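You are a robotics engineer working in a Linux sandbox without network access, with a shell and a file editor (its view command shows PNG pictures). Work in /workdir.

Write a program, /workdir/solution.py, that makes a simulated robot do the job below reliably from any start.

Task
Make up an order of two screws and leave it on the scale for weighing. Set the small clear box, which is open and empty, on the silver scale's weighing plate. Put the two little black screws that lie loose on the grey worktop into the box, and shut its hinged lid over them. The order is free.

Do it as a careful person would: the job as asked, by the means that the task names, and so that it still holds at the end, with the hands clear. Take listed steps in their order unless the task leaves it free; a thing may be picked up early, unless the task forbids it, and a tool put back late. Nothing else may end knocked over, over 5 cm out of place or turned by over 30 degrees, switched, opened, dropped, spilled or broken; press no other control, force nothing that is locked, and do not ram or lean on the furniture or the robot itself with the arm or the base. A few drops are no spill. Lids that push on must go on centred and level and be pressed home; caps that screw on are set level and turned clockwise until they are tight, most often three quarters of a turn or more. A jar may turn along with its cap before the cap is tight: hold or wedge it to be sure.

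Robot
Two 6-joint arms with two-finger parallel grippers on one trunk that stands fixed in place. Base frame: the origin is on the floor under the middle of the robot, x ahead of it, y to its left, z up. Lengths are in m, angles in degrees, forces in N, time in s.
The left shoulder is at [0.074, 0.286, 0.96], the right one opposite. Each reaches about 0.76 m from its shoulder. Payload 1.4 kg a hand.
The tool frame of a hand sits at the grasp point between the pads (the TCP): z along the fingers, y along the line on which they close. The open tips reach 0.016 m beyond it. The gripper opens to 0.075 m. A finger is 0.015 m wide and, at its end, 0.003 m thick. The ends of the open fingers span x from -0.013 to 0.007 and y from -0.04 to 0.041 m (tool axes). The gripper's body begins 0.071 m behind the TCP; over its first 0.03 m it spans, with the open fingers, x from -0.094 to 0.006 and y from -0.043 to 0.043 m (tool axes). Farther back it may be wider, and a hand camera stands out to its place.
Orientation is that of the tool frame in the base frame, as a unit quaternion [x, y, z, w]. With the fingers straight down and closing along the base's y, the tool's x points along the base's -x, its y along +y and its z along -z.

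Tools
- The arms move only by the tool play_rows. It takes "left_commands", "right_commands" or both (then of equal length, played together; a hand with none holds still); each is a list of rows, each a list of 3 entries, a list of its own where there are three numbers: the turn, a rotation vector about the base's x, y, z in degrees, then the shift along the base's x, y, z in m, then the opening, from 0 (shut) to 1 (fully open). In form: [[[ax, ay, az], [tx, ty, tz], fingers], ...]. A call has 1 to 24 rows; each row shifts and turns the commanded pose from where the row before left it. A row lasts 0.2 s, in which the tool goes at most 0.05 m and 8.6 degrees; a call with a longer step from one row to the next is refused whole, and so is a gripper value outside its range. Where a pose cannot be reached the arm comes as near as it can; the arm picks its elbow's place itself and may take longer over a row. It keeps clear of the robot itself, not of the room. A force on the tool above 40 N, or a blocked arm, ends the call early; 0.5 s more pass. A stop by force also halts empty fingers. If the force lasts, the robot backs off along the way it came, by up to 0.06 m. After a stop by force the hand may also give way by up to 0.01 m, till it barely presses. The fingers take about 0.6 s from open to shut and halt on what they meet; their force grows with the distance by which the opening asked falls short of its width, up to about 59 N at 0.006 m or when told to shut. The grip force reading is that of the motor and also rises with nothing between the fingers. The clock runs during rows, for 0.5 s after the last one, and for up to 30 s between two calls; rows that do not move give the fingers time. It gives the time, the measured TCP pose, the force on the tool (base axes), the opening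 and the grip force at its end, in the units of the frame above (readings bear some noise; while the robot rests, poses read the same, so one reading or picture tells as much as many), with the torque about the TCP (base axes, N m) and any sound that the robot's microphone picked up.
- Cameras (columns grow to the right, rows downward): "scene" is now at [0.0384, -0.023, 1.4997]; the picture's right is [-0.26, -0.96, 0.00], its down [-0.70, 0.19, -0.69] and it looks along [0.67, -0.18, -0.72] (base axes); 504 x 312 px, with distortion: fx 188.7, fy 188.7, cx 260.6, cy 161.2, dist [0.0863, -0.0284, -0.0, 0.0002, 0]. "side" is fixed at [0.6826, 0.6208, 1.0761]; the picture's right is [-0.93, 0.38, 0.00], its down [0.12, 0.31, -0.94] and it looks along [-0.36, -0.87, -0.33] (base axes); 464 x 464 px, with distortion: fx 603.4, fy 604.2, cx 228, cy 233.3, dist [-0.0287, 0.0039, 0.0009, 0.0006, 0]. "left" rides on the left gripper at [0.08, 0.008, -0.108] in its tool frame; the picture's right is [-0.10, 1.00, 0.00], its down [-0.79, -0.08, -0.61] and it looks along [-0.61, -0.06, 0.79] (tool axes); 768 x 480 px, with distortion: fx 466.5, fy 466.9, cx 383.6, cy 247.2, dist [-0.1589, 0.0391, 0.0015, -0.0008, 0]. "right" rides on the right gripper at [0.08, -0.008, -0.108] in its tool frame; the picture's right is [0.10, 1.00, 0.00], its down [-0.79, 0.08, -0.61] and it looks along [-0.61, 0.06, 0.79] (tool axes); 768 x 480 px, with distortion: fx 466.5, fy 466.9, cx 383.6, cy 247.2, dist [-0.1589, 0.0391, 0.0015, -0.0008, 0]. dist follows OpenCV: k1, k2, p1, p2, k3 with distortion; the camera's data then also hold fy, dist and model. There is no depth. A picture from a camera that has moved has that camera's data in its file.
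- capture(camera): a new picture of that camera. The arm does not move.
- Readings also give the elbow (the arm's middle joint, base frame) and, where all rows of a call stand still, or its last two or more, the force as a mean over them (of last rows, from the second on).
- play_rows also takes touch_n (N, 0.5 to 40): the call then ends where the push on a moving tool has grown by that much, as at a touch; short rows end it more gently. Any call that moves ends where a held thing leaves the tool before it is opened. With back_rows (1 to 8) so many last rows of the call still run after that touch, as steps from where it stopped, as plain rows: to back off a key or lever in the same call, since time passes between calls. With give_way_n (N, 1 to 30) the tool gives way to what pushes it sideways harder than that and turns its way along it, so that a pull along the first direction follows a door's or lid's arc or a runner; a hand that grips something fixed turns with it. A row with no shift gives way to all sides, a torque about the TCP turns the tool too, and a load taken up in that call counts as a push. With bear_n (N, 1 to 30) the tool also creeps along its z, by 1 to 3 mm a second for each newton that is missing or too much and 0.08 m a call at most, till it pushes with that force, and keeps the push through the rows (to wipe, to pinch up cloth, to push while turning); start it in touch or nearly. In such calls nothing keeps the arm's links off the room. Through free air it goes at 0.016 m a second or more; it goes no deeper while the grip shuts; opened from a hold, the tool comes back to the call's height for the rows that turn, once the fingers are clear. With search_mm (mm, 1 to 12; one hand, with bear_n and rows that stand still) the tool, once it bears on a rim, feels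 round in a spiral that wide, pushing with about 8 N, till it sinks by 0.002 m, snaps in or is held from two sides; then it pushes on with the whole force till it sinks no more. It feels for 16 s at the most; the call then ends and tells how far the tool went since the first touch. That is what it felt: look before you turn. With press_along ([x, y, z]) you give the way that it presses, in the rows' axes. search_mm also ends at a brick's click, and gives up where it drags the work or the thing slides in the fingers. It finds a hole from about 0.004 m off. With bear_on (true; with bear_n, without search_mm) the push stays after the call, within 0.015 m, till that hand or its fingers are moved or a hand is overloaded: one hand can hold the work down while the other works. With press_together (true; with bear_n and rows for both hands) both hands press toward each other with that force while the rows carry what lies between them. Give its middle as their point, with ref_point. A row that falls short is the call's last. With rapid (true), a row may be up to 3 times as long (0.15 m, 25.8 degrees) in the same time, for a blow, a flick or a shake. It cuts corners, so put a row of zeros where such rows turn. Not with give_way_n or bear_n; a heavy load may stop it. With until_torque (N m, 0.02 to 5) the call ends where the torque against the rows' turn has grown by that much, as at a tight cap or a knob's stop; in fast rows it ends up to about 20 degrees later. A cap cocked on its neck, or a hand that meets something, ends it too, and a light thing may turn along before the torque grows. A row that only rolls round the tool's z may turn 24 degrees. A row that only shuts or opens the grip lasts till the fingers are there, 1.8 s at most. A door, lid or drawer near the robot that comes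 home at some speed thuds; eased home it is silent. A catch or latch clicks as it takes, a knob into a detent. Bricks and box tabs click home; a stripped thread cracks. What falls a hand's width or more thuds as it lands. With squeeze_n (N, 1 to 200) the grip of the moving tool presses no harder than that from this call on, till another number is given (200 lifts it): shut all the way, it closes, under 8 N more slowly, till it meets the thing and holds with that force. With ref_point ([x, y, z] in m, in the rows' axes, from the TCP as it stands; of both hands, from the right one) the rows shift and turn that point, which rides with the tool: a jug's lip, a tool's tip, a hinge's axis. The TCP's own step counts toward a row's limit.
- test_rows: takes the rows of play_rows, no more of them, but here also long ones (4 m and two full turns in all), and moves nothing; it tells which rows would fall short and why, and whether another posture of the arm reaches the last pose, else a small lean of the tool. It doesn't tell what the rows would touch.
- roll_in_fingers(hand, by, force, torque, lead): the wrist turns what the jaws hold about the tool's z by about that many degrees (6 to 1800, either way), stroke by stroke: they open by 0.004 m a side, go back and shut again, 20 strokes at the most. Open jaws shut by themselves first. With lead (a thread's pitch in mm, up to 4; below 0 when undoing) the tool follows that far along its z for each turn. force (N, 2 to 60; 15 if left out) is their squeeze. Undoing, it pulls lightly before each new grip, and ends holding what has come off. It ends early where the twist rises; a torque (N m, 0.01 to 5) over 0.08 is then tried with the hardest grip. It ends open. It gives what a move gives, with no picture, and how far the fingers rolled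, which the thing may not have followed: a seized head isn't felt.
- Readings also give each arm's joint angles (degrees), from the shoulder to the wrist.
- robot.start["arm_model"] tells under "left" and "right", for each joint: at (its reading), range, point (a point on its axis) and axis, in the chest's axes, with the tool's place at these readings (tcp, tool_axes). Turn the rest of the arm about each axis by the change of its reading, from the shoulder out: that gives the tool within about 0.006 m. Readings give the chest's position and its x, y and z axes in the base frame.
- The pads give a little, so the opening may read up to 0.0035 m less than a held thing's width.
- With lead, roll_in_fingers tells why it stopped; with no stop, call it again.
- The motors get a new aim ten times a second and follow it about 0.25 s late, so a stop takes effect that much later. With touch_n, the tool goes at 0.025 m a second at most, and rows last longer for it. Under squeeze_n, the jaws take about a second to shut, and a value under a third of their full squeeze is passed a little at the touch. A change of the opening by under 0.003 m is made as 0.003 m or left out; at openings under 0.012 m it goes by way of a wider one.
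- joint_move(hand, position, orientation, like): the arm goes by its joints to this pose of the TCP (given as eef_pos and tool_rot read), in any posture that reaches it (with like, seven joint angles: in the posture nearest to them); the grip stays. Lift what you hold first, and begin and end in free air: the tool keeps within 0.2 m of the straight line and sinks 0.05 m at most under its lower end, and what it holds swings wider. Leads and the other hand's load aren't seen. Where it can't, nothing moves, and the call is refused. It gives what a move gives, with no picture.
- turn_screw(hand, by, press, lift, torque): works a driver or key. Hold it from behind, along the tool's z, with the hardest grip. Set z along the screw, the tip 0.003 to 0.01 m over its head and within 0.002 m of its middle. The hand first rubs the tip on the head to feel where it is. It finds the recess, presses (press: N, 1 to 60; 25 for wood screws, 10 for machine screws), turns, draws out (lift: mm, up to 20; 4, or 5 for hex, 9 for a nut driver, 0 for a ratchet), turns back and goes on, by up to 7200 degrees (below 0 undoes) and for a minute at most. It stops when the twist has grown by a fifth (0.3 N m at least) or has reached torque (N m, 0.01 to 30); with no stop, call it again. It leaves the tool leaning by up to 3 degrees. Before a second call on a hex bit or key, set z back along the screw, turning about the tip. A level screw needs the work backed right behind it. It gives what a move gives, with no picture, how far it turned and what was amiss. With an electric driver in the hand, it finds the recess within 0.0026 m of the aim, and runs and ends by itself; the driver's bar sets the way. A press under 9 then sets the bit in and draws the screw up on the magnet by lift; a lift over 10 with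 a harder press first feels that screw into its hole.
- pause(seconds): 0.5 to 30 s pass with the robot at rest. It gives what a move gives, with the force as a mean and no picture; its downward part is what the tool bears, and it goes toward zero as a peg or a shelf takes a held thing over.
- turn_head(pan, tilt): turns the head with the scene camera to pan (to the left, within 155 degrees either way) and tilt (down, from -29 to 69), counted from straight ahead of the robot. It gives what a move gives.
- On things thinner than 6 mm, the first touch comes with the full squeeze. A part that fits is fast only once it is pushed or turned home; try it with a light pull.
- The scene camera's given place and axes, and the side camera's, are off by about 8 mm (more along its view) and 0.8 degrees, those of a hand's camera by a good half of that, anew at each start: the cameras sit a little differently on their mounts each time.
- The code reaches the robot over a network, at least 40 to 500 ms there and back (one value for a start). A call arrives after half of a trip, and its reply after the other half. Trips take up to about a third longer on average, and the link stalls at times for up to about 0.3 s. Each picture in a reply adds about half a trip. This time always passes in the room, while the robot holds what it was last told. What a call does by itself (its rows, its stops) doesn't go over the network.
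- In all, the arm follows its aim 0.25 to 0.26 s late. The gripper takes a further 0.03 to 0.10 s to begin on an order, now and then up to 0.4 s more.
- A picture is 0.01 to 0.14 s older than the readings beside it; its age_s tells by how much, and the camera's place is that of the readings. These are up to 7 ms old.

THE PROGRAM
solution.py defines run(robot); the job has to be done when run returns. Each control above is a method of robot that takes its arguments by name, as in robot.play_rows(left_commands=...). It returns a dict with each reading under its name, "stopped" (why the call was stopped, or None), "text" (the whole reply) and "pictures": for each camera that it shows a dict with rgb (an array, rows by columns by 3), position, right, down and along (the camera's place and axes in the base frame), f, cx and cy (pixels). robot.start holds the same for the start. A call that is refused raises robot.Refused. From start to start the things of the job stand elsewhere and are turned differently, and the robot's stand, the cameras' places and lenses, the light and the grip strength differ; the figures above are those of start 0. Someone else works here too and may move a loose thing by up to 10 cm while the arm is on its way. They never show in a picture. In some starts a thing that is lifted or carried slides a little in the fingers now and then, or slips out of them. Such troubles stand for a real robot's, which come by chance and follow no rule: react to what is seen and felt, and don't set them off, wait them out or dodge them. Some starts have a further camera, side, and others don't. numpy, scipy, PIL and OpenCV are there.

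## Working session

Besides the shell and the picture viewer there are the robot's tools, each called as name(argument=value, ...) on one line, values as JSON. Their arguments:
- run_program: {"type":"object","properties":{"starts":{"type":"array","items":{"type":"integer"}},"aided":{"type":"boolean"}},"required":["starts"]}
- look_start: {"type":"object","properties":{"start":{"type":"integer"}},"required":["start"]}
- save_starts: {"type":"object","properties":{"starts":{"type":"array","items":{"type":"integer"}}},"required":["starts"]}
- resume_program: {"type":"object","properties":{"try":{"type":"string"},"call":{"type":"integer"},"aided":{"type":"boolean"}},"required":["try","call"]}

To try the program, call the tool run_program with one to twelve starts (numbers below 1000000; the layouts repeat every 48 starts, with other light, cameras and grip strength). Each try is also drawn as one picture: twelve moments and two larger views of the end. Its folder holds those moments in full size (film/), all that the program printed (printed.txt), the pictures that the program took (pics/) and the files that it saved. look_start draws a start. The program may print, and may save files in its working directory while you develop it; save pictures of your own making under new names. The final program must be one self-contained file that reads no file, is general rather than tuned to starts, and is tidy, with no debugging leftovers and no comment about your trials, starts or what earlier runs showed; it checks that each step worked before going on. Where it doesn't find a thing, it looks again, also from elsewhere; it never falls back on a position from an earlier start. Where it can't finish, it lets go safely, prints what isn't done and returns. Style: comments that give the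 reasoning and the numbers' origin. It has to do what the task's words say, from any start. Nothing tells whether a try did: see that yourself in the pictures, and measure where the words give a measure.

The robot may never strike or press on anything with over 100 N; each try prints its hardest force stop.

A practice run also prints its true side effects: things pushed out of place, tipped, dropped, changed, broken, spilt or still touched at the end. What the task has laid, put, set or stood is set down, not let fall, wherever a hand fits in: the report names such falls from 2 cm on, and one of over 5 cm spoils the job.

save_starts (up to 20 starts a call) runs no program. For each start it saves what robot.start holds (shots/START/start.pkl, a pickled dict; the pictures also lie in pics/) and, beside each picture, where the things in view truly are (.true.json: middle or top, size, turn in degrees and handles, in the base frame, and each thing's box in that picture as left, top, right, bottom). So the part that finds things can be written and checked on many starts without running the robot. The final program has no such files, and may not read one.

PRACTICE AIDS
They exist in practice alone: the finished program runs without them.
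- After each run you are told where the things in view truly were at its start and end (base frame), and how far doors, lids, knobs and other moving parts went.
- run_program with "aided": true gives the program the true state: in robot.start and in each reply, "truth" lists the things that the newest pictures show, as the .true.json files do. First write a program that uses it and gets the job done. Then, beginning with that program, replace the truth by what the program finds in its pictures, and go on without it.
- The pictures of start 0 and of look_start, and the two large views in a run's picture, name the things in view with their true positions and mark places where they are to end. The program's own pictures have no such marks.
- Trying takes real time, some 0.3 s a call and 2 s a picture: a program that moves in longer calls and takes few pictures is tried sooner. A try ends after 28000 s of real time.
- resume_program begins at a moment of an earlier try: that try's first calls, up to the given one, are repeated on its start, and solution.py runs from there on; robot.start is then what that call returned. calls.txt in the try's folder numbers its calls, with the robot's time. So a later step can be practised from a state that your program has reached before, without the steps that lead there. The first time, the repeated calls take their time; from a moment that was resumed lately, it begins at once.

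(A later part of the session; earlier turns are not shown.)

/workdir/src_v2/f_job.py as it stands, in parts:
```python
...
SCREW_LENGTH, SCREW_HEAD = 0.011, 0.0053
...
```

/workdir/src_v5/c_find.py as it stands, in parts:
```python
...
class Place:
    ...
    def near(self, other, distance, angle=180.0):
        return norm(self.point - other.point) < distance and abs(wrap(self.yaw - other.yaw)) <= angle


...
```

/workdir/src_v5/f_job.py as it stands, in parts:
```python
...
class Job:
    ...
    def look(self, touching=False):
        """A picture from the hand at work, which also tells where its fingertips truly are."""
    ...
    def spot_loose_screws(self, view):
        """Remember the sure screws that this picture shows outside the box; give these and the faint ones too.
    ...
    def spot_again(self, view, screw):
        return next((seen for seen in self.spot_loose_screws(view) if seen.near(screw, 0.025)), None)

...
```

```bash
cd /workdir && cat src/f_job.py
```

```text
# ---- The job ----

SCREWS = 2
MOST_STEPS = 30  # the job takes five steps if nothing goes wrong
MOST_TRIES = 4  # at pushing a screw over in the box, and at pressing the lid home
# The left hand's fingertips, heading, lean and gap for the first pictures; the right hand's are mirrored. They overlap,
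# take in the whole work area, and differ enough in posture and gap to tell the arms' and cameras' errors apart.
SURVEY = [((0.33, 0.20, 0.96), 0, -5, 0.075), ((0.42, 0.22, 0.92), 0, 15, 0.03), ((0.40, 0.12, 0.93), -15, 0, 0.01)]
# Spots whose pictures from 13 cm away cover the work area, for a thing that is missing.
LOOKOUTS = [np.array([x, y, TOP]) for x, wide in ((0.32, 0.2), (0.4, 0.28), (0.53, 0.22), (0.66, 0.26))
            for y in (-wide, -0.08, 0.08, wide)]
# Scores (1 is a perfect match) from which a find counts. The fewer places are tried, the less a chance match reaches,
# so a box needs the most anywhere in the room, less near its last place, and the least right on it.
SURE_SCALE, SURE_SCREW = 0.3, 0.87
SURE_BOX, MOVED_BOX, SAME_BOX = 0.45, 0.35, 0.26
LID_ANGLES = range(0, 151, 10)


class Hold(NamedTuple):
    """Where the thing in the hand was taken, and its width between the fingers."""
    grip: Pose
    width: float


class Job:
    """Always does the first step that isn't done, by what is known of the room; a setback only changes that."""

    def __init__(self, robot):
        self.room = Room()
        self.arms = [Arm(robot, name, self.room) for name in ("right", "left")]
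        self.map = WorktopMap([arm.calibration for arm in self.arms])
        self.arm = self.arms[0]  # the one at work; the other is parked
        self.held = None
        self.expected_box = self.expected_screw = np.r_[(WORK_LOW + WORK_HIGH) / 2, TOP]  # where a search begins
        self.loose = []  # screws seen outside the box
        self.inside = []  # screws seen in the box (its own axes)
        self.standing = None  # one of them that stands on its head
        self.released = []  # spots along the box at which the fingers let a screw go
        self.decoys = []  # places of finds that may have been false
        self.surveys = self.lifted = self.misses = self.pushes = self.pushes_inside = self.folds = 0
        self.surveyed = self.filled = self.shut = False

    def work(self):
        room = self.room
        for _ in range(MOST_STEPS):
            try:
                if not self.surveyed:
                    self.survey()
                elif room.box is None:
                    self.seek_box()
                elif not self.box_on_plate() or self.lid_out_of_reach():
                    self.set_box_on_plate(feasible(plan_stand(self.arms, room.scale, room.box), "the box").goal)
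                elif not self.filled:
                    self.fill_box()
                elif not self.shut:
                    self.shut_lid()
                else:
                    return
            except Setback as setback:
                note('SETBACK', setback, truth=True)
                self.withdraw()
            except Stuck:
                # What seems impossible may rest on a wrong find, so everything is surveyed once more before giving up.
                if self.surveys > 1:
                    raise
                note('SETBACK', 'stuck', truth=True)
                self.withdraw()
                self.surveyed = False
        raise Stuck("too many steps went wrong")

    def box_on_plate(self):
        room = self.room
        return bool(room.scale and room.box and room.box.point[2] == PLATE and on_pan(room.scale, room.box, 0))

    def lid_out_of_reach(self):
        """Whether the box must be turned for its lid; at twice a carry's cost, that is sure to pay."""
        return not self.shut and plan_fold(self.arms, self.room.box).cost > 2 * SECOND_CARRY

    def left_to_do(self):
        steps = {"set the box on the scale": self.box_on_plate(), "put both screws in": self.filled,
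                 "shut the lid": self.shut}
        return [step for step, done in steps.items() if not done]

    # Moving and looking

    def park(self, arm):
        if norm(arm.pose.tip - arm.parking.tip) > 0.01:
            arm.travel(arm.parking._replace(gap=arm.pose.gap), 0.04)

    def bring(self, arm, pose):
        """Take one hand to a pose, with the other out of its way, and look from there."""
        if arm is not self.arm:
            self.park(self.arm)
        self.arm = arm
        arm.travel(pose, 0.035)
        return self.look()

    def look(self, touching=False):
        """A picture from the hand at work, which also tells where its fingertips truly are."""
        arm = self.arm
        view = View(arm.picture(), arm.calibration, arm.gap(), touching)
        self.map.add(view)
        arm.offset = np.zeros(3)
        if view.matches >= PLACED:
            arm.offset = view.place + view.axes @ arm.calibration.tip_seen - arm.measured().tip
        note('look', arm.name[0], view.matches, arm.offset * 1000, truth=True)
        if scale_is_missing(view, self.room.scale):
            self.surveyed = False
            raise Setback("the scale isn't where it was")
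        self.room.cabinet = self.room.cabinet or find_cabinet(self.map.views, self.room.scale)
        return view

    def step_back(self):
        """Look at what lies under the lifted fingertips; the more the hand leans, the farther back it must be."""
        pose = self.arm.pose
        return self.bring(self.arm, pose.shifted(-0.0008 * pose.lean * ahead(pose.heading)))

    def withdraw(self):
        """Set whatever the hand holds down where it was taken, and lift the hand clear."""
        arm = self.arm
        for _ in range(3):
            with suppress(Setback):
                if self.held and arm.holds(self.held.width):
                    if self.room.box is None:
                        arm.rise(PLATE + 0.045)
                    arm.travel(self.held.grip.backed(0.045), 0.02)
                    arm.follow([self.held.grip.raised(0.012)], 0.01)
                    arm.follow([self.held.grip.raised(-0.002)], 0.006, push=True)
                self.let_go()
                return

    def let_go(self):
        """Open just enough to free what is held (wider, the fingers would jam in the box), and rise over the lid."""
        arm = self.arm
        if arm.pose.gap < 0.01:
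            arm.grip(max(arm.gap() + (0.005 if arm.gap() < 0.02 else 0.009), 0.012), squeeze_n=200)
        self.held, arm.load = None, np.zeros((0, 3))
        arm.rise(PLATE + 0.04)

    def search_from(self, point):
        """Pictures of this point and then of ever farther spots, each from both arms where they can see it."""
        for spot in [point] + sorted(LOOKOUTS, key=lambda spot: norm(spot - point)):
            for arm in sorted(self.arms, key=lambda arm: norm(arm.shoulder - spot)):
                heading = arm.bearing(spot)
                # As steeply as the arm's reach allows, and with the fingers together, so that they hide little.
                poses = (Pose(spot - back * ahead(heading), heading, lean, gap=0.012).backed(0.13)
                         for back, lean in ((0.03, 0), (0.03, 15), (0.03, 30), (0.06, 35), (0.10, 35)))
                pose = next((pose for pose in poses if arm.strain(pose) < 1), None)
                # More than 15 cm across the middle, an arm would come near the parked one.
                if pose and spot[1] * arm.side > -0.15:
                    yield self.bring(arm, pose)

    # Finding the things

    def survey(self):
        """Calibrate both arms and find the things. If it has to be done again, it is done from a little elsewhere."""
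        views, room = [], self.room
        elsewhere = np.array([-0.02, -0.03, 0.02]) * (self.surveys % 3)
        self.surveys += 1
        self.park(self.arms[1])
        if self.surveys > 1:
            self.park(self.arms[0])
        for arm in self.arms:
            self.arm, shots = arm, []
            for tip, heading, lean, gap in SURVEY:
                arm.follow([Pose((tip + elsewhere) * [1, arm.side, 1], heading * arm.side, lean, gap=gap)], 0.045)
                shots.append((arm.picture(), arm.calibration, arm.gap()))
            measure_fingertips([View(*shot) for shot in shots])
            views += [View(*shot) for shot in shots]
            self.park(arm)
        self.map.begin(views)
        scale = find_scale(views)
        if scale.score < SURE_SCALE:
            raise Setback("the scale wasn't seen")
        room.scale, room.cabinet, room.box = scale, find_cabinet(views, scale), None
        self.surveyed, self.loose = True, []
        # One hand's pictures do for a first try, in half the time; seek_box follows if they don't show the box.
        self.spot_box(views[:len(SURVEY)], WORK_LOW, WORK_HIGH)
        if room.box:
            self.expected_box = room.box.point
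        for view in views:
            self.spot_loose_screws(view)
        note([v.matches for v in views], 'scale', room.scale, 'cab', room.cabinet, 'box', room.box, 'scr', *self.loose)

    def spot_box(self, views, low, high):
        """Look for the box between two corners of the floor plan: on the worktop, or else on the scale."""
        room = self.room
        for level in (TOP, PLATE):
            for box in find_box(views, low, high, level, room.lid):
                note('spot_box', box)
                on_level = (scale_distance(room.scale, box.point) < 0) == (level == PLATE)
                doubted = any(norm(box.point - decoy) < 0.02 for decoy in self.decoys)
                if on_level and room.before_cabinet(box.point[None])[0] > 0 and box.score >= SURE_BOX + 0.1 * doubted:
                    room.box = box
                    return

    def seek_box(self):
        for view in self.search_from(self.expected_box):
            # A picture has its middle about 10 cm before the camera; far from that, other edges can pass for the box.
            middle = view.place[:2] + 0.1 * ahead(self.arm.pose.heading)[:2]
            self.spot_box([view], np.maximum(middle - 0.16, WORK_LOW), np.minimum(middle + 0.16, WORK_HIGH))
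            if self.room.box:
                return
        raise Stuck("the box wasn't found")

    def check_box(self, view, reach=0.015, lids=None):
        """Measure the box anew from close by (and its lid, if angles are given), and count the screws in it."""
        room = self.room
        box, lid = refind_box(view, room.box, reach, lids or (room.lid,))
        note('box', box, lid)
        if box.score < (SAME_BOX if box.near(room.box, 0.005, 8) else MOVED_BOX):
            self.decoys.append(room.box.point)
            room.box = None
            raise Setback("the box isn't where it was")
        room.box, room.lid, self.expected_box = box, lid, box.point
        self.count_screws(view)
        return box

    def count_screws(self, view):
        """Walls and glare may hide a screw but never add one, so the largest count stands."""
        box = self.room.box

        def in_box(points):
            return block_distance(box.to_local(points)[:, :2], 0, BOX_HALF) < 0

        if self.lifted:
            seen = spot_screws(view, box.point[2] + BOX_FLOOR, in_box, self.wary())
            note('inside', *seen, *['UP' for s in seen if s.upright])
            if len(seen) >= len(self.inside):
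                self.inside, self.standing = [box.to_local(screw.point) for screw in seen[:self.lifted]], None
            self.standing = next((box.to_local(screw.point) for screw in seen if screw.upright), self.standing)

    def spot_loose_screws(self, view):
        """Remember the sure screws that this picture shows outside the box; give these and the faint ones too.

        The other screws in the room lie in drawers or on other ground, so the worktop's speckle has to show about a
        screw. One that has slipped from the fingers may also lie on the scale.
        """
        room = self.room
        speckled = cv2.blur(view.worktop.astype(np.float32), (50, 50))

        def beside_box(points):
            """Seen at a slant, a screw on the box's raised floor seems to lie behind the box."""
            if room.box is None:
                return True
            both = np.array([points, view.crossing(points, room.box.point[2] + BOX_FLOOR + SCREW_AXIS)])
            return block_distance(room.box.to_local(both)[..., :2], 0, BOX_HALF).min(0) > 0.001

        def on_worktop(points):
            cells = (points[:, :2] - GRID_POINTS[0, 0, :2]) / GRID
            return ((sample(speckled, cells) > 0.2) & (room.before_cabinet(points) > 0) & beside_box(points)
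                    & ~hidden_by_scale(view, room.scale, points, 0.0))

        def on_scale(points):
            # The strip that holds display and button is left out, as the digits are black and as large as a screw.
            panel = block_distance(room.scale.to_local(points)[:, :2], [-0.086, -0.017], [0.0125, 0.048])
            return (scale_distance(room.scale, points) < -0.002) & (panel > 0.002) & beside_box(points)

        seen = spot_screws(view, TOP, on_worktop, self.wary())
        if self.lifted:
            seen += spot_screws(view, PLATE, on_scale, self.wary())
        for screw in seen:
            if screw.score >= max([SURE_SCREW] + [other.score for other in self.loose if other.near(screw, 0.015)]):
                self.forget(screw)
                self.loose.append(screw)
        return seen

    def wary(self):
        """Whether a screw may well stand on its head: one has been missed, or has left the fingers outside the box."""
        return self.misses > 0 or self.lifted > len(self.released) + bool(self.held)

    def forget(self, screw):
        """Finds within 15 mm, a screw's length and a picture's error, are the same screw."""
        self.loose = [other for other in self.loose if not other.near(screw, 0.015)]

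    def spot_again(self, view, screw):
        return next((seen for seen in self.spot_loose_screws(view) if seen.near(screw, 0.025)), None)

    # The box

    def set_box_on_plate(self, stand):
        room = self.room
        plan = plan_carry(plan_grips(self.arms, room.box), room.box, stand)
        arm = plan.arm
        note('stand', stand, 'carry', plan)
        # Two looks on the way down: the first finds a box that has been moved, the second sets the aim.
        box = self.check_box(self.bring(arm, plan.pose.backed(0.035)))
        _, _, grip, width = feasible(plan_carry(plan_grips([arm], box), box, stand), "the box", Setback)
        arm.settle(grip.backed(0.015), 0.002)
        before, box = box, self.check_box(self.look(), 0.006)
        grip = carried(grip, before, box)
        arm.settle(grip, 0.002)
        note(arm, 'down', grip)
        # A single wall bears the full squeeze, which keeps the box level; the hollow box as a whole gets far less.
        arm.grip(0.0, squeeze_n=200 if width == WALL else 15)
        note(arm, 'shut', grip)
        if not arm.holds(width):
            raise Setback("the box isn't gripped as meant")
        grip = grip._replace(tip=np.r_[grip.tip[:2], arm.measured().tip[2]], gap=0.0)
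        self.held = Hold(grip, width)
        corners = np.r_[rectangle(BOX_HALF, 0), [lid_point(room.lid, LID_WIDTH, s * BOX_HALF[0]) for s in (-1, 1)]]
        room.box, arm.load = None, (box.to_world(corners) - grip.tip) @ grip.tool
        down = carried(grip, box, stand)
        try:
            arm.rise(grip.tip[2] + PLATE + 0.012 - box.point[2])
            arm.travel(down.raised(0.015), 0.025)
            self.look()
            note(arm, 'over pan', down)
            # Aimed 4 mm too low, the box is sure to stand before the fingers open; the soft arm makes that a few N.
            arm.follow([down.raised(-0.004)], 0.006, push=True)
            note(arm, 'down', down)
        finally:
            self.expected_box = np.r_[arm.measured().tip[:2], TOP]
        room.box = stand
        self.let_go()
        self.check_box(self.step_back(), 0.02)

    # The screws

    def fill_box(self):
        """Fetch one more screw, or find the box filled.

        Two screws that touch, or one that lies against a wall, may not show in the box. They count as well if the
        fingers let them go in there and none is to be seen anywhere else.
        """
        if len(self.inside) < SCREWS and (len(self.released) >= SCREWS or not self.loose):
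            self.seek_screws()
        if len(self.inside) < SCREWS and self.loose:
            self.fetch_screw(min(self.loose, key=lambda s: norm(s.point - self.arm.shoulder) - 5 * s.score))
        elif max(len(self.inside), len(self.released)) >= SCREWS:
            self.filled = True
        else:
            raise Stuck("a screw wasn't found")

    def seek_screws(self):
        """Look into the box along its length, then over the whole worktop, till a missing screw shows."""
        if self.lifted >= SCREWS:
            plan = feasible(plan_fold(self.arms, self.room.box), "the box")
            self.check_box(self.bring(plan.arm, plan.pose.backed(0.045)))
        views, faint = self.search_from(self.expected_screw), []
        while len(self.inside) < SCREWS and not self.loose and (view := next(views, None)):
            faint += self.spot_loose_screws(view)
            self.count_screws(view)
        # A screw on the worktop's very edge only shows faintly; but unlike a thing beyond the edge, it shows at the
        # same place from different sides.
        if not self.loose and len(self.released) < SCREWS:
            note('faint', *faint)
            for screw in sorted(faint, key=lambda screw: -screw.score):
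                doubted = any(norm(screw.point - decoy) < 0.015 for decoy in self.decoys)
                if not doubted and sum(screw.near(other, 0.004) for other in faint) > 1:
                    self.loose.append(screw)
                    self.decoys.append(screw.point)

    def fetch_screw(self, screw):
        """Put a screw into the box; or first move the box, if it stands in the way of a much better grip."""
        box = self.room.box
        fillers = [arm for arm in self.arms if self.drop_for(arm).cost < 15]  # at most 3 mm short of room
        plan, unhindered = plan_screw(fillers, screw, self.misses, box), plan_screw(self.arms, screw, self.misses)
        note('screw', screw, plan, unhindered, 'local', box.to_local(screw.point) * 1000)
        stand = plan.cost > unhindered.cost + 3 and plan_stand(self.arms, self.room.scale, box, unhindered).goal
        if stand:
            self.set_box_on_plate(stand)
        else:
            self.pick_screw(screw, feasible(plan, "a screw"))
            self.drop_screw()

    def pick_screw(self, screw, plan):
        arm, self.expected_screw = plan.arm, screw.point
        screw = self.refind_screw(self.bring(arm, plan.pose.backed(0.035)), screw)
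        if screw.upright:
            self.expected_screw = screw.point
            self.forget(screw)
            self.push_over(screw)
            raise Setback("the screw stood on its head")
        # This close to the worktop, the hand may only turn a little; for more it starts afresh from above.
        _, _, grip, endwise = again = plan_screw([arm], screw, self.misses, self.room.box, plan.pose.heading)
        if again.cost > plan.cost + 2 or norm(turn_of(grip.tool @ plan.pose.tool.T)) > 25:
            raise self.missed(screw, "the screw lies otherwise than it seemed")
        arm.follow([grip.backed(0.008).raised(0.004)], 0.008)
        for _ in range(3):
            self.land(grip)
            # Between the fingers the screw lies in shadow; if it doesn't show there, the earlier measure stands.
            screw = self.spot_again(self.look(touching=True), screw) or screw
            grip = screw_grip(screw, grip.heading, grip.lean, endwise)
            note('miss', (arm.measured().tip - grip.tip) @ turn([0, 0, grip.heading]) * 1000)
            if on_target(arm.measured(), grip):
                break
        if (grip.tip - arm.measured().tip) @ ahead(grip.heading) > 0.002:
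            raise self.missed(screw, "the fingers fall short of the screw, and would push it away")
        width = SCREW_LENGTH if endwise else SCREW_HEAD
        if endwise:
            self.pinch_gently()
        else:
            arm.grip(SCREW_HEAD - 0.0011, squeeze_n=200)  # about 10 N, at the fingers' 59 N for 6 mm
        note(arm, 'shut', grip)
        if not arm.holds(width):
            raise self.missed(screw, "the screw isn't gripped as meant")
        self.forget(screw)
        self.lifted, self.misses = self.lifted + 1, 0
        self.held = Hold(grip._replace(gap=arm.pose.gap), width)

    def refind_screw(self, view, screw):
        """Measure a screw anew. If its place is hidden, or dark with a glint spoiling its shape, the old one stands."""
        seen = self.spot_again(view, screw)
        hidden = screw.point[2] == TOP and hidden_by_scale(view, self.room.scale, screw.point, 0.003)
        note('seen', seen)
        self.forget(screw)
        if seen:
            self.forget(seen)
            self.loose.append(seen)
        elif not hidden and not dark_at(view, screw.point + SCREW_AXIS * UP):
            raise self.missed(screw, "the screw isn't where it was")
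        return seen or screw

    def missed(self, screw, why):
        """Count a miss. After two, a faint find may be no screw at all, and has to show anew."""
        self.misses += 1
        if screw.score < SURE_SCREW and self.misses >= 2:
            self.forget(screw)
        return Setback(why)

    def push_over(self, screw):
        """Lay a standing screw down; upright, it is 3 mm too tall for the box.

        Pushed low or level it only slides. So the fingers meet it about 6.5 mm up and rise as they go, which lets their
        friction help; it falls once its end has gone 7 mm. Every fourth push stays low, in case it only seems to stand.
        """
        self.pushes += 1
        ways = ways_to_fall(self.arms, self.room.scale, self.room.box, screw)
        _, arm, start, end = plan = feasible(plan_push(self.arms, screw, ways), "a standing screw", Setback)
        note('push', plan, [round(v) for v in ways.values()])
        self.arm.rise(PLATE + 0.05)  # so that the fingers shut well above the lid
        self.bring(arm, start.raised(0.035))
        arm.settle(start.raised(0.004), 0.0015)
        note(arm, 'before push', start)
        arm.follow([end.raised(0.012 if self.pushes % 4 else 0.003)], 0.006, push=True)
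        note(arm, 'pushed', end)
        arm.rise(PLATE + 0.04)

    def land(self, grip):
        """Set the open fingertips down about a screw.

        The joints' friction scatters a landing by about as much as the pads allow, and on the ground the fingertips
        stick. So the hand hops, taking half of each miss off its aim, till a landing is good.
        """
        arm, drift = self.arm, np.zeros(3)
        for _ in range(6):
            aim = grip.shifted(-drift)
            arm.follow([aim.raised(0.006), aim.raised(-0.002)], 0.003, push=True)
            note('hop', (arm.measured().tip - grip.tip) @ turn([0, 0, grip.heading]) * 1000)
            if on_target(arm.measured(), grip):
                return
            drift += 0.5 * (arm.measured().tip - grip.tip) * [1, 1, 0]

    def pinch_gently(self):
        """Take a screw end to end. A hard pinch this low on the pads could shoot it away.

        4 N is the least that surely slides the fingers over the ground; if they stop short, they get 9 N. Asked for
        7.5 mm, they stay off a screw that swings crosswise. A reading of 12 to 30 N means that they met the screw too
        fast for the limit, and then they close anew from a little wider.
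        """
        arm = self.arm
        for opening in (arm.pose.gap, 0.0165, 0.018):
            if opening != arm.pose.gap:
                arm.grip(opening, squeeze_n=200)
            arm.grip(0.0075, squeeze_n=4)
            if arm.gap() > SCREW_LENGTH + 0.0003:
                arm.grip(0.0075, squeeze_n=9)
            note(arm, 'pinch')
            if not 12 < arm.squeeze() < 30:
                return

    def check_hold(self):
        if not self.arm.holds(self.held.width):
            raise Setback("the screw has left the fingers")

    def drop_for(self, arm, gap=0.016):
        """Plan a screw's place in the box. The first one leaves the other arm the end that is nearer to it."""
        box, other = self.room.box, next(other for other in self.arms if other is not arm)
        reserved = np.copysign(DROP_SPOTS[-1], box.to_local(other.shoulder)[0])
        return plan_drop(arm, box, gap, [point[0] for point in self.inside] or self.released or [reserved])

    def drop_screw(self):
        """Carry the screw low, look at the box from 9 mm over its walls, and let go just over its floor."""
        arm, box = self.arm, self.room.box
        try:
            arm.rise(PLATE + (0.04 if self.held.grip.tip[2] >= PLATE else 0.006))
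            self.check_hold()
            arm.offset = np.zeros(3)  # it was measured on an arm that was bent by the touch
            _, _, drop, spot = feasible(self.drop_for(arm, arm.pose.gap), "the box", Setback)
            arm.travel(drop.raised(0.02), 0.025)
            drop = carried(drop, box, self.check_box(self.look()))
            arm.settle(drop.raised(0.014))
            arm.follow([drop], 0.005)
            note(arm, 'in', drop)
        finally:
            self.expected_screw = np.r_[arm.measured().tip[:2], TOP]
        self.check_hold()
        self.released.append(spot)
        self.let_go()
        self.check_box(self.step_back())

    # The lid

    def shut_lid(self):
        room = self.room
        plan = feasible(plan_fold(self.arms, room.box), "the lid")
        arm = plan.arm
        note('fold', plan)
        box = self.check_box(self.bring(arm, plan.pose.backed(0.045)), lids=LID_ANGLES if self.folds else None)
        if self.standing is not None and room.lid > LID_LAID_BACK and self.pushes_inside < MOST_TRIES:
            spot, self.standing, self.pushes_inside = self.standing, None, self.pushes_inside + 1
            self.push_over(Screw(*box.to_world(spot), 0))
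            self.check_box(self.step_back())
        elif not self.lid_is_home():
            if self.folds >= MOST_TRIES:
                raise Stuck("the lid doesn't latch")
            self.fold_lid(feasible(plan_fold([arm], box), "the lid", Setback).pose)
        self.shut = self.lid_is_home()

    def lid_is_home(self):
        """Its catch was heard and it is seen to be down; or, pressed again in silence, it is seen to lie quite flat."""
        return self.room.lid <= 10 if self.room.clicked else self.room.lid == 0 and self.folds > 1

    def fold_lid(self, level):
        """Shut the lid between the fingers of one hand: the box is so light that any other push would only move it."""
        arm, room, box = self.arm, self.room, self.room.box
        self.folds, room.clicked = self.folds + 1, False
        arm.settle(level.raised(0.03), 0.002)
        # The fingertips must be below the middle of the wall. A stretched arm may stop short and need a lower aim.
        for deeper in (0, 0.003, 0.006):
            arm.follow([level.raised(-deeper)], 0.008, push=True)
            note(arm, 'down', level)
            if arm.measured().tip[2] < PLATE + BOX_HEIGHT / 2:
                break
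        else:
            raise Setback("the fingers didn't come down beside the box")
        # Closing softly, one finger raises the lid till it stands upright, while the other backs the front wall.
        arm.grip(0.06, squeeze_n=2)
        if room.lid > LID_LAID_BACK:
            arm.grip(0.04)
            note(arm, 'upright', level)
            room.box = box = slid(box)
            arm.grip(0.06)
        # Rolled, the hand closes on. The raised finger tips the lid over and comes down on it, till the catch clicks.
        for gap in (0.062, 0.052, 0.044, 0.036, 0.028, 0.022, 0.017):
            arm.follow([fold_pose(level, box, gap)], 0.005, push=True)
            note(arm, f'fold {gap}', arm.pose)
            if room.clicked:
                break
        # Both fingers come free before the hand rises, or the front one might catch the lid's edge.
        arm.follow([fold_pose(level, box, gap + 0.012).shifted(0.003 * (UP - box.axes[:, 1]))], 0.005, squeeze_n=200)
        arm.rise(PLATE + 0.05)
        self.check_box(self.bring(arm, level.backed(0.045)), lids=LID_ANGLES)


def run(robot):
    job = Job(robot)
    try:
        job.work()
    except (Stuck, robot.Refused) as trouble:
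        print(f"Stopped, as {trouble}. Not done: {'; '.join(job.left_to_do())}.")
        with suppress(robot.Refused):
            job.withdraw()
    for arm in job.arms:
        with suppress(Setback, robot.Refused):
            job.park(arm)
```

```bash
cd /workdir && python3 - <<'E'
import re
p='src/f_job.py'
s=open(p).read()
s=s.replace('''    def spot_again(self, view, screw):
        return next((seen for seen in self.spot_loose_screws(view) if seen.near(screw, 0.025)), None)
''','''    def spot_again(self, view, screw, reach):
        return next((seen for seen in self.spot_loose_screws(view) if seen.near(screw, reach)), None)
''')
s=s.replace('''            # Between the fingers the screw lies in shadow; if it doesn't show there, the earlier measure stands.
            screw = self.spot_again(self.look(touching=True), screw) or screw
''','''            # Between the fingers the screw lies in shadow; if it doesn't show there, the earlier measure stands. A
            # finger that lands on it pushes it less than its own length.
            screw = self.spot_again(self.look(touching=True), screw, SCREW_LENGTH) or screw
''')
s=s.replace('''        seen = self.spot_again(view, screw)
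''','''        seen = self.spot_again(view, screw, 0.025)
''')
open(p,'w').write(s)
E
grep -n "SCREW_LENGTH *[,=]" src/*.py | head; grep -n "def near" -A4 src/*.py; cat src/a_base.py
```

```text
src/c_find.py:17:SCREW_LENGTH, SCREW_HEAD, SCREW_AXIS = 0.011, 0.0053, 0.0025
src/c_find.py:35:    def near(self, other, distance, angle=180.0):
src/c_find.py-36-        return norm(self.point - other.point) < distance and abs(wrap(self.yaw - other.yaw)) <= angle
src/c_find.py-37-
src/c_find.py-38-
src/c_find.py-39-def along_lines(corners, spacing, closed=True):
"""Make up an order of two screws: set the clear box on the scale, put both screws in and shut its lid.

A screw is 11 mm long, while the arms' readings are off by several millimetres and degrees. So the program goes by
the two hand cameras, which see the fingertips and the work in one picture:

1. It ties their pictures together by the worktop's speckle. That calibrates both arms and both cameras.
2. It finds the scale, the box and the screws by fitting their shapes to the pictures.
3. It plans each grip for the arm and lean that leave the most room, and looks again just before it grips.
4. It checks each step by the fingers' gap, by a picture or by the lid's click. After a setback it lifts the hand
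   clear, looks for what has moved, and goes on from the first step that isn't done.

Lengths are in m, angles in degrees and places in the base frame, unless a comment says otherwise. The sizes of the
things and of the hand are measured ones; where the things stand comes from the pictures alone.
"""
from contextlib import suppress
from functools import lru_cache
from itertools import product
from typing import NamedTuple

import cv2
import numpy as np
from scipy.ndimage import map_coordinates
from scipy.optimize import minimize
from scipy.spatial.transform import Rotation


# ---- Geometry, and the arms' joints ----

UP = np.array([0.0, 0.0, 1.0])
TOP = 0.78  # the worktop's height
# The fingers' corner on the camera's side (tool axes). It is the lowest point of a hand that leans forward, and the
# camera sees it, so every pose is given by this point rather than by the TCP.
TIP = np.array([0.006, 0.0, 0.016])
# A finger's outline as its camera sees it (tool axes, y counted from the pad's face).
FINGER = np.array([[6, 10.9, -20], [6, 6.7, -8], [6, 4.7, 4], [6, 2.5, 16], [6, 0, 16],
                   [-5, 0, 16], [-15.7, 0, 5], [-24.1, 0, -7]]) * 1e-3


def turn(vector):
    """Rotation matrix of a rotation vector in degrees."""
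    return cv2.Rodrigues(np.radians(np.asarray(vector, float)))[0]


def turn_of(matrix):
    """Rotation vector, in degrees, of a rotation matrix."""
    return Rotation.from_matrix(matrix).as_rotvec(degrees=True)


def norm(vector):
    return float(np.linalg.norm(vector))


def wrap(angle, period=360.0):
    return (angle + period / 2) % period - period / 2


def cross(a, b):
    """The cross product, written out because the planner needs it faster than numpy gives it."""
    return np.array([a[1] * b[2] - a[2] * b[1], a[2] * b[0] - a[0] * b[2], a[0] * b[1] - a[1] * b[0]])


def angle_about(axis, a, b):
    """Angle that turns a into b about the axis."""
    a, b = a - axis * (a @ axis), b - axis * (b @ axis)
    return np.degrees(np.arctan2(axis @ cross(a, b), a @ b))


def ahead(heading):
    return turn([0, 0, heading])[:, 0]


def attitude(heading, lean=0.0, bank=0.0):
    """Tool axes of a hand that points down, turned to a heading, leaning its tips forward and banked sideways."""
    return turn([0, 0, heading]) @ turn([bank, 0, 0]) @ turn([0, -lean, 0]) @ np.diag([-1.0, 1.0, -1.0])


def camera_pose(picture):
    axes = np.array([picture["right"], picture["down"], picture["along"]], float).T
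    return np.array(picture["position"], float), Rotation.from_matrix(axes).as_matrix()


class Kinematics:
    """One arm by the robot's own arm model. Errors, friction and limits all lie in the joints, so they are needed."""

    JOINTS = [0, 1, 3, 4, 5, 6]  # swing, shoulder, elbow, wrist pitch, yaw and roll; the model's third never moves

    def __init__(self, model, chest):
        self.at = np.array(model["at"])[self.JOINTS]
        self.range = np.array(model["range"])[self.JOINTS]
        self.points = np.array(model["point"])[self.JOINTS] + chest
        axes = np.array(model["axis"])[self.JOINTS]
        self.axes = axes / np.linalg.norm(axes, axis=1)[:, None]
        self.tcp = np.array(model["tcp"]) + chest
        self.tool = Rotation.from_matrix(np.array(model["tool_axes"]).T).as_matrix()
        roll_point, roll_axis = self.points[5], self.axes[5]
        self.wrist = roll_point + roll_axis * ((self.points[4] - roll_point) @ roll_axis)

    def links(self, joints):
        """How each link has moved from the model's posture, as (rotation, shift)."""
        rotation, shift, moves = np.eye(3), np.zeros(3), []
        for point, axis, change in zip(self.points, self.axes, joints - self.at):
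            step = turn(axis * change)
            shift, rotation = shift + rotation @ (point - step @ point), rotation @ step
            moves.append((rotation, shift))
        return moves

    def forward(self, joints):
        rotation, shift = self.links(joints)[-1]
        return rotation @ self.tcp + shift, rotation @ self.tool

    def inverse(self, tcp, tool):
        """Joint angles (elbow up) for a tool pose; beyond the arm's length, those of the stretched arm."""
        axes, points, pitch_axis = self.axes, self.points, self.axes[1]
        total = tool @ self.tool.T
        wrist = tcp + total @ (self.wrist - self.tcp)
        # The swing brings the wrist into the arm's plane, in which shoulder, elbow and wrist pitch all turn.
        swing = angle_about(axes[0], self.wrist - points[0], wrist - points[0])
        back = turn(-swing * axes[0])
        wrist, total = back @ (wrist - points[0]) + points[0], back @ total
        # The tool's turn then fixes the sum of those three, the yaw and the roll.
        roll_axis = total @ axes[5]
        yaw_axis = cross(pitch_axis, roll_axis) * np.sign(cross(pitch_axis, axes[5]) @ axes[4])
        pitch = angle_about(pitch_axis, axes[4], yaw_axis)
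        pitched = turn(pitch * pitch_axis)
        yaw = angle_about(axes[4], axes[5], pitched.T @ roll_axis)
        roll = angle_about(axes[5], axes[4], turn(-yaw * axes[4]) @ pitched.T @ total @ axes[4])
        # What is left is the triangle of upper arm and forearm.
        spans = np.array([wrist - pitched @ (self.wrist - points[3]) - points[1],
                          points[2] - points[1], points[3] - points[2]])
        goal, upper, fore = spans - np.outer(spans @ pitch_axis, pitch_axis)
        cosine = (goal @ goal - upper @ upper - fore @ fore) / (2 * norm(upper) * norm(fore))
        bend = angle_about(pitch_axis, upper, fore)
        elbow = np.sign(bend) * np.degrees(np.arccos(np.clip(cosine, -1, 1))) - bend
        shoulder = angle_about(pitch_axis, upper + turn(elbow * pitch_axis) @ fore, goal)
        return self.at + [swing, shoulder, elbow, pitch - shoulder - elbow, yaw, roll]

    def weight_moments(self, joints):
        """Moments (N m) of the arm's weight about its joints. Guessed masses will do, as the sag per N m is fitted."""
        moves = self.links(joints)
        masses = [(2, 1.2, (self.points[2] + self.points[3]) / 2), (3, 0.8, self.points[4]),
                  (5, 0.9, self.wrist + 0.06 * self.tool[:, 2])]
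        moments = np.zeros(6)
        for link, mass, centre in masses:
            centre = moves[link][0] @ centre + moves[link][1]
            for j in range(link + 1):
                arm = centre - moves[j][0] @ self.points[j] - moves[j][1]
                axis = moves[j][0] @ self.axes[j]
                moments[j] += 9.8 * mass * (arm[0] * axis[1] - arm[1] * axis[0])
        return moments


class Calibration:
    """What lies between one arm's readings and the truth."""

    # How large each error is likely to be: six joint offsets, which add up to the 2 to 6 degrees that the robot's
    # description gives; the sag of four joints (degrees per N m); the camera's turn on its mount, also as described;
    # and what measure_fingertips leaves of the camera's shift.
    SPREAD = np.r_[[1.5, 1.0, 1.0, 2.5, 2.5, 2.5], [0.1, 0.1, 0.5, 0.5], [0.5] * 3, [0.0003, 0.0003, 0.0006]]

    def __init__(self, kinematics, picture, tcp, tool):
        self.kinematics = kinematics
        place, axes = camera_pose(picture)
        self.given_place, self.given_axes = tool.T @ (place - tcp), tool.T @ axes
        self.tip_seen = (TIP - self.given_place) @ self.given_axes  # the fingertips in the camera's axes
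        self.errors = np.zeros(len(self.SPREAD))

    def slack(self, moments, errors):
        """True joint angles less their readings."""
        return errors[:6] + np.r_[0, errors[6:10], 0] * moments

    def mount(self, errors=None):
        """The camera's true place and axes, in the tool's axes."""
        errors = self.errors if errors is None else errors
        axes = self.given_axes @ turn(errors[10:13])
        return TIP - axes @ (self.tip_seen + errors[13:16]), axes

    def true_pose(self, tcp, tool):
        joints = self.kinematics.inverse(tcp, tool)
        return self.kinematics.forward(joints + self.slack(self.kinematics.weight_moments(joints), self.errors))

    def joints_for(self, tcp, tool):
        """What the joints read when the tool truly has this pose."""
        joints = self.kinematics.inverse(tcp, tool)
        return joints - self.slack(self.kinematics.weight_moments(joints), self.errors)
```

```bash
cd /workdir && cat src/b_map.py
```

```text
# ---- Pictures, and where they were taken from ----

# A floor plan of all that the arms can reach, in cells that are about as fine as the worktop's speckle.
GRID = 0.001
GRID_X, GRID_Y = np.meshgrid(np.arange(0.24, 0.82, GRID), np.arange(-0.38, 0.40, GRID))
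GRID_POINTS = np.dstack([GRID_X, GRID_Y, np.full_like(GRID_X, TOP)]).astype(np.float32)
# Matched patches that a picture needs to correct the hand's place, and to serve as a reference for other pictures.
PLACED, WELL_PLACED = 40, 60


def blur(image, sigma):
    return cv2.GaussianBlur(image, (0, 0), sigma)


def disc(radius):
    return cv2.getStructuringElement(cv2.MORPH_ELLIPSE, (2 * radius + 1,) * 2)


def sample(image, pixels, order=1):
    return map_coordinates(image, [pixels[..., 1], pixels[..., 0]], order=order)


def hit_plane(place, axes, rays, height):
    directions = rays @ axes.T
    return place + directions * ((height - place[2]) / np.minimum(directions[:, 2], -1e-3))[:, None]


def climb(score, start, steps):
    """The nearest maximum of a score, and its value."""
    start, steps = np.asarray(start, float), np.asarray(steps, float)
    simplex = np.r_[np.zeros((1, len(start))), np.eye(len(start))]
    best = minimize(lambda x: -score(start + x * steps), simplex[0], method="Nelder-Mead",
                    options=dict(initial_simplex=simplex, xatol=0.05, fatol=1e-3))
    return start + best.x * steps, -best.fun


class View:
    """A hand camera's picture, with the best estimate of where it was taken from."""

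    def __init__(self, picture, calibration, gap, touching=False):
        self.rgb, self.calibration, self.gap, self.touching = picture["rgb"], calibration, gap, touching
        self.focal = picture["f"]
        self.matrix = np.array([[picture["f"], 0, picture["cx"]],
                                [0, picture.get("fy", picture["f"]), picture["cy"]], [0, 0, 1.0]])
        self.distortion = np.array(picture.get("dist", [0] * 5), float)
        place, axes = camera_pose(picture)
        tool = axes @ calibration.given_axes.T
        self.joints = calibration.kinematics.inverse(place - tool @ calibration.given_place, tool)
        self.moments = calibration.kinematics.weight_moments(self.joints)
        self.place, self.axes = self.predicted(calibration.errors)
        # In logarithms, contrasts don't depend on the light; the 8 grey levels keep the grain of dark parts down.
        self.grey = np.log(self.rgb.astype(np.float32).mean(2) + 8)
        self.free = self.beside_hand(8)
        self.matches = 0
        self.seen = self.speckle = self.worktop = self.flattened_from = None

    def predicted(self, errors):
        """The camera's pose by the arm's calibration alone."""
        tcp, tool = self.calibration.kinematics.forward(self.joints + self.calibration.slack(self.moments, errors))
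        place, axes = self.calibration.mount(errors)
        return tcp + tool @ place, tool @ axes

    def pixels(self, seen):
        """Pixels of points given in the camera's axes. Far outside the picture the lens model would fold back."""
        depth = np.maximum(seen[..., 2], 1e-4)
        x, y = np.clip(seen[..., 0] / depth, -1.4, 1.4), np.clip(seen[..., 1] / depth, -1.4, 1.4)
        k1, k2, p1, p2, k3 = self.distortion.tolist()
        (fx, _, cx), (_, fy, cy), _ = self.matrix.tolist()
        r = x * x + y * y
        gain = 1 + r * (k1 + r * (k2 + r * k3))
        return np.stack([fx * (x * gain + 2 * p1 * x * y + p2 * (r + 2 * x * x)) + cx,
                         fy * (y * gain + p1 * (r + 2 * y * y) + 2 * p2 * x * y) + cy], -1)

    def project(self, points):
        return self.pixels((points - self.place.astype(points.dtype)) @ self.axes.astype(points.dtype))

    def back_project(self, pixels, height):
        flat = cv2.undistortPointsIter(np.asarray(pixels, float).reshape(-1, 1, 2), self.matrix, self.distortion,
                                       None, None, (cv2.TERM_CRITERIA_COUNT, 20, 0))[:, 0]
        return hit_plane(self.place, self.axes, np.c_[flat, np.ones(len(flat))], height)

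    def crossing(self, points, height):
        """Where the lines of sight to these points pass that height."""
        return self.place + (points - self.place) * (self.place[2] - height) / (self.place[2] - points[..., 2:])

    def beside_hand(self, margin):
        """A mask of the pixels that the fingers' tips and roots and the gripper's body leave free."""
        place, axes = self.calibration.mount()
        root = np.array([(6, 0, -8), (6, 6.7, -8), (8, 27, -48), (8, 27, -66), (8, 0, -66), (-15.7, 0, 5),
                         (-80, 0, -60), (-80, 27, -60)]) * 1e-3
        parts = [(part + [0, self.gap / 2, 0]) * [1, side, 1] for part in (FINGER[1:7], root) for side in (-1, 1)]
        parts.append(np.array(list(product((0.008, -0.05), (-0.065, 0.065), (-0.056, -0.09)))))
        free = np.ones(self.grey.shape, np.uint8)
        for part in parts:
            cv2.fillConvexPoly(free, cv2.convexHull(self.pixels((part - place) @ axes).astype(np.int32)), 0)
        return cv2.erode(free, disc(margin))

    def flatten(self):
        """Lay the picture flat on the floor plan and keep only the speckle: detail of 0.7 to 2.5 cells."""
        pixels = self.project(GRID_POINTS)
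        distance = np.linalg.norm(GRID_POINTS - self.place.astype(np.float32), axis=2)
        pixel_size = distance / np.float32(self.focal)
        self.seen = cv2.remap(self.free, pixels, None, cv2.INTER_NEAREST) > 0
        # Where a pixel smears over three cells no speckle is left; where many fall on one, they must be averaged.
        self.seen &= pixel_size * distance / (self.place[2] - TOP) < 3 * GRID
        near = np.clip(2 - pixel_size / (0.3 * GRID), 0, 1)
        fine, coarse = (cv2.remap(blur(self.grey, s), pixels, None, cv2.INTER_LINEAR) for s in (0.7, 2.0))
        weight = self.seen.astype(np.float32)
        flat = (fine + (coarse - fine) * near) * weight
        band = (blur(flat, 0.7) / (blur(weight, 0.7) + 1e-6) - blur(flat, 2.5) / (blur(weight, 2.5) + 1e-6)) * weight
        energy = np.sqrt(blur(band * band, 4))
        self.speckle = band / (energy + np.float32(0.005))
        # The speckle's contrast is 1 to 5 %; plain things have less, and edges more.
        self.worktop = self.seen & (energy > 0.008) & (energy < 0.05)
        self.flattened_from = self.place.copy(), self.axes.copy()

    def rays_of(self, cells):
        """The rays, in the camera's axes, that were laid on these cells."""
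        points = np.c_[GRID_POINTS[0, 0, :2] + cells * GRID, np.full(len(cells), TOP)]
        seen = (points - self.flattened_from[0]) @ self.flattened_from[1]
        return seen / seen[:, 2:]


def measure_fingertips(views):
    """Fit the fingers' outline to one hand's pictures, best with different gaps: that gives the camera's true seat."""
    calibration = views[0].calibration
    share = np.linspace(0.12, 0.88, 5)[:, None, None]
    points = (FINGER[:-1] + share * np.diff(FINGER, axis=0)).reshape(-1, 3)
    along = np.tile(np.diff(FINGER, axis=0), (len(share), 1)) * 0.01
    edges = []
    for view in views:
        smooth = blur(view.grey, 1.0)
        slopes = cv2.Sobel(smooth, -1, 1, 0) / 8, cv2.Sobel(smooth, -1, 0, 1) / 8
        for side in (-1, 1):
            outline = (points + [0, view.gap / 2, 0]) * [1, side, 1]
            seen = (outline - calibration.given_place) @ calibration.given_axes
            step = view.pixels(seen + (along * [side, 1, side]) @ calibration.given_axes) - view.pixels(seen)
            outward = np.c_[-step[:, 1], step[:, 0]] / np.linalg.norm(step, axis=1)[:, None]
            edges.append((view, seen, outward, slopes))

    def score(shift, order=1):
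        """The fingers are nearly black, so an edge that darkens outward counts half."""
        total = 0
        for view, seen, outward, slopes in edges:
            pixels = view.pixels(seen + shift[..., None, :])
            rise = sample(slopes[0], pixels, order) * outward[:, 0] + sample(slopes[1], pixels, order) * outward[:, 1]
            total = total + np.tanh(np.maximum(rise, -0.5 * rise) / 0.06).mean(-1)
        return total / len(edges)

    # A hand camera sits some 5 mm off its given place; three times that is searched, in steps of about two pixels.
    across = np.arange(-16, 16.1, 0.7)
    shifts = np.stack(np.meshgrid(across, across, np.arange(-15, 15.1, 3)), -1).reshape(-1, 3) * 1e-3
    shift, _ = climb(score, shifts[np.argmax(score(shifts, 0))], [3e-4, 3e-4, 1e-3])
    calibration.tip_seen = (TIP - calibration.given_place) @ calibration.given_axes + shift


def match_speckle(a, b, reach):
    """Rays of both views to the same worktop spots, searched within reach cells; None if there are too few."""
    half, pitch = 12, 14  # patches of 25 mm hold enough grains to be unique
    inside = cv2.erode(a.seen.astype(np.uint8), np.ones((2 * half + 1,) * 2, np.uint8), borderValue=0) > 0
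    pad = reach + half
    other = cv2.copyMakeBorder(b.speckle, pad, pad, pad, pad, cv2.BORDER_CONSTANT)
    pairs = []
    for i, j in np.argwhere((inside & b.seen)[::pitch, ::pitch]) * pitch:
        patch = a.speckle[i - half:i + half + 1, j - half:j + half + 1]
        likeness = cv2.matchTemplate(other[i:i + 2 * pad + 1, j:j + 2 * pad + 1], patch, cv2.TM_CCOEFF_NORMED)
        _, peak, _, (u, v) = cv2.minMaxLoc(likeness)
        if peak < 0.45 or min(u, v) < 1 or max(u, v) > 2 * reach - 1:
            continue
        row, column = likeness[v, u - 1:u + 2].copy(), likeness[v - 1:v + 2, u].copy()
        likeness[max(v - 3, 0):v + 4, max(u - 3, 0):u + 4] = 0
        # A straight edge matches all along itself, so only a lone peak counts. A parabola finds its top between cells.
        if likeness.max() < 0.8 * peak:
            du, dv = ((s[2] - s[0]) / (2 * (2 * s[1] - s[0] - s[2]) + 1e-6) for s in (row, column))
            pairs.append([j, i, j + u - reach + du, i + v - reach + dv])
    if len(pairs) < 8:
        return None
    # Points of one plane obey one homography; this sorts out the things that stand on the worktop.
    pairs = np.array(pairs)
    homography, agree = cv2.findHomography(pairs[:, :2], pairs[:, 2:], cv2.RANSAC, 1.0)
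    if homography is None or agree.sum() < 8:
        return None
    pairs = pairs[agree[:, 0] > 0]
    return a.rays_of(pairs[:, :2]), b.rays_of(pairs[:, 2:])


class WorktopMap:
    """Ties all pictures together by the worktop's speckle, and calibrates both arms with them."""

    def __init__(self, calibrations):
        self.calibrations, self.views, self.links = calibrations, [], []

    def begin(self, views):
        """Start afresh. Uncalibrated pictures lie centimetres apart, so they are matched widely, then finely."""
        self.views = list(views)
        for reach in (45, 8):
            for view in views:
                view.flatten()
            self.links = []
            for k, view in enumerate(views):
                self.link(view, views[:k], reach, len(views))
            self.adjust(views)
        for view in views:
            view.flatten()

    def add(self, view):
        """Place one more picture. Those from nearly the same spot are left out, as they would hand on their errors."""
        known = [v for v in self.views if v.matches >= WELL_PLACED and norm(v.place - view.place) > 0.05]
        self.views.append(view)
        for reach in (20, 6):
            self.links = [link for link in self.links if link[0] is not view]
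            view.flatten()
            self.link(view, known, reach, 3)
            self.adjust([view])
        view.flatten()

    def link(self, view, others, reach, most):
        """Match a view with those others that overlap it most."""
        view.matches = 0
        for other in sorted(others, key=lambda v: -np.count_nonzero(v.seen & view.seen))[:most]:
            rays = match_speckle(view, other, reach)
            if rays:
                self.links.append((view, other, *rays))
                view.matches += len(rays[0])
                other.matches += len(rays[0])

    def adjust(self, views):
        """Gauss-Newton over these views' poses and both arms' calibration; residuals count in their likely sizes."""
        size = len(Calibration.SPREAD)
        slots = {c: np.arange(size) + size * k for k, c in enumerate(self.calibrations)}
        slots.update({v: np.arange(6) + size * len(self.calibrations) + 6 * k for k, v in enumerate(views)})
        count = size * len(self.calibrations) + 6 * len(views)
        unit = np.array([0.001] * 3 + [0.2] * 3)

        def nudged(view, step):
            step = step * unit
            return view.place + step[:3], turn(step[3:]) @ view.axes

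        def off_model(view, errors, step):
            """The arm's model is good to 0.5 mm and 0.2 degrees, but fingers that touch something bend the arm."""
            place, axes = nudged(view, step)
            expected = view.predicted(view.calibration.errors + errors * Calibration.SPREAD)
            off = np.r_[(place - expected[0]) / 0.0005, turn_of(axes @ expected[1].T) / 0.2]
            return off / (5 if view.touching else 1)

        def mismatch(link, step_a, step_b):
            """Where each picture's spots fall in the other, in units of 1.5 px."""
            a, b, rays_a, rays_b = link
            pose_a, pose_b = nudged(a, step_a), nudged(b, step_b)
            in_b = (hit_plane(*pose_a, rays_a, TOP) - pose_b[0]) @ pose_b[1]
            in_a = (hit_plane(*pose_b, rays_b, TOP) - pose_a[0]) @ pose_a[1]
            return np.r_[in_b / in_b[:, 2:] - rays_b, in_a / in_a[:, 2:] - rays_a][:, :2].ravel() * a.focal / 1.5

        def accumulate(residual, subject, owners, sizes, softness):
            """Add one group of residuals, with numeric derivatives and with outliers weighed down."""
            zero = np.zeros(sum(sizes))
            value = residual(subject, *np.split(zero, sizes[:1]))
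            active = np.concatenate([np.full(n, o in slots) for o, n in zip(owners, sizes)])
            index = np.concatenate([slots[o] for o in owners if o in slots])
            slope = np.array([residual(subject, *np.split(step * 0.01, sizes[:1])) - value
                              for step in np.eye(len(zero))[active]]) / 0.01
            weight = 1 / np.sqrt(1 + (value / softness) ** 2)
            normal[np.ix_(index, index)] += (slope * weight) @ slope.T
            gradient[index] += (slope * weight) @ value

        for _ in range(12):
            normal, gradient = np.zeros((count, count)), np.zeros(count)
            for calibration in self.calibrations:
                normal[slots[calibration], slots[calibration]] += 1
                gradient[slots[calibration]] += calibration.errors / calibration.SPREAD
            for view in self.views:
                if view.matches or view in slots:
                    accumulate(off_model, view, (view.calibration, view), (size, 6), 3.0)
            for link in self.links:
                if link[0] in slots or link[1] in slots:
                    accumulate(mismatch, link, link[:2], (6, 6), 0.7)
            change = -np.linalg.solve(normal, gradient)
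            for calibration in self.calibrations:
                calibration.errors += change[slots[calibration]] * calibration.SPREAD
            for view in views:
                view.place, view.axes = nudged(view, change[slots[view]])
            if np.abs(change).max() < 0.05:
                break
```

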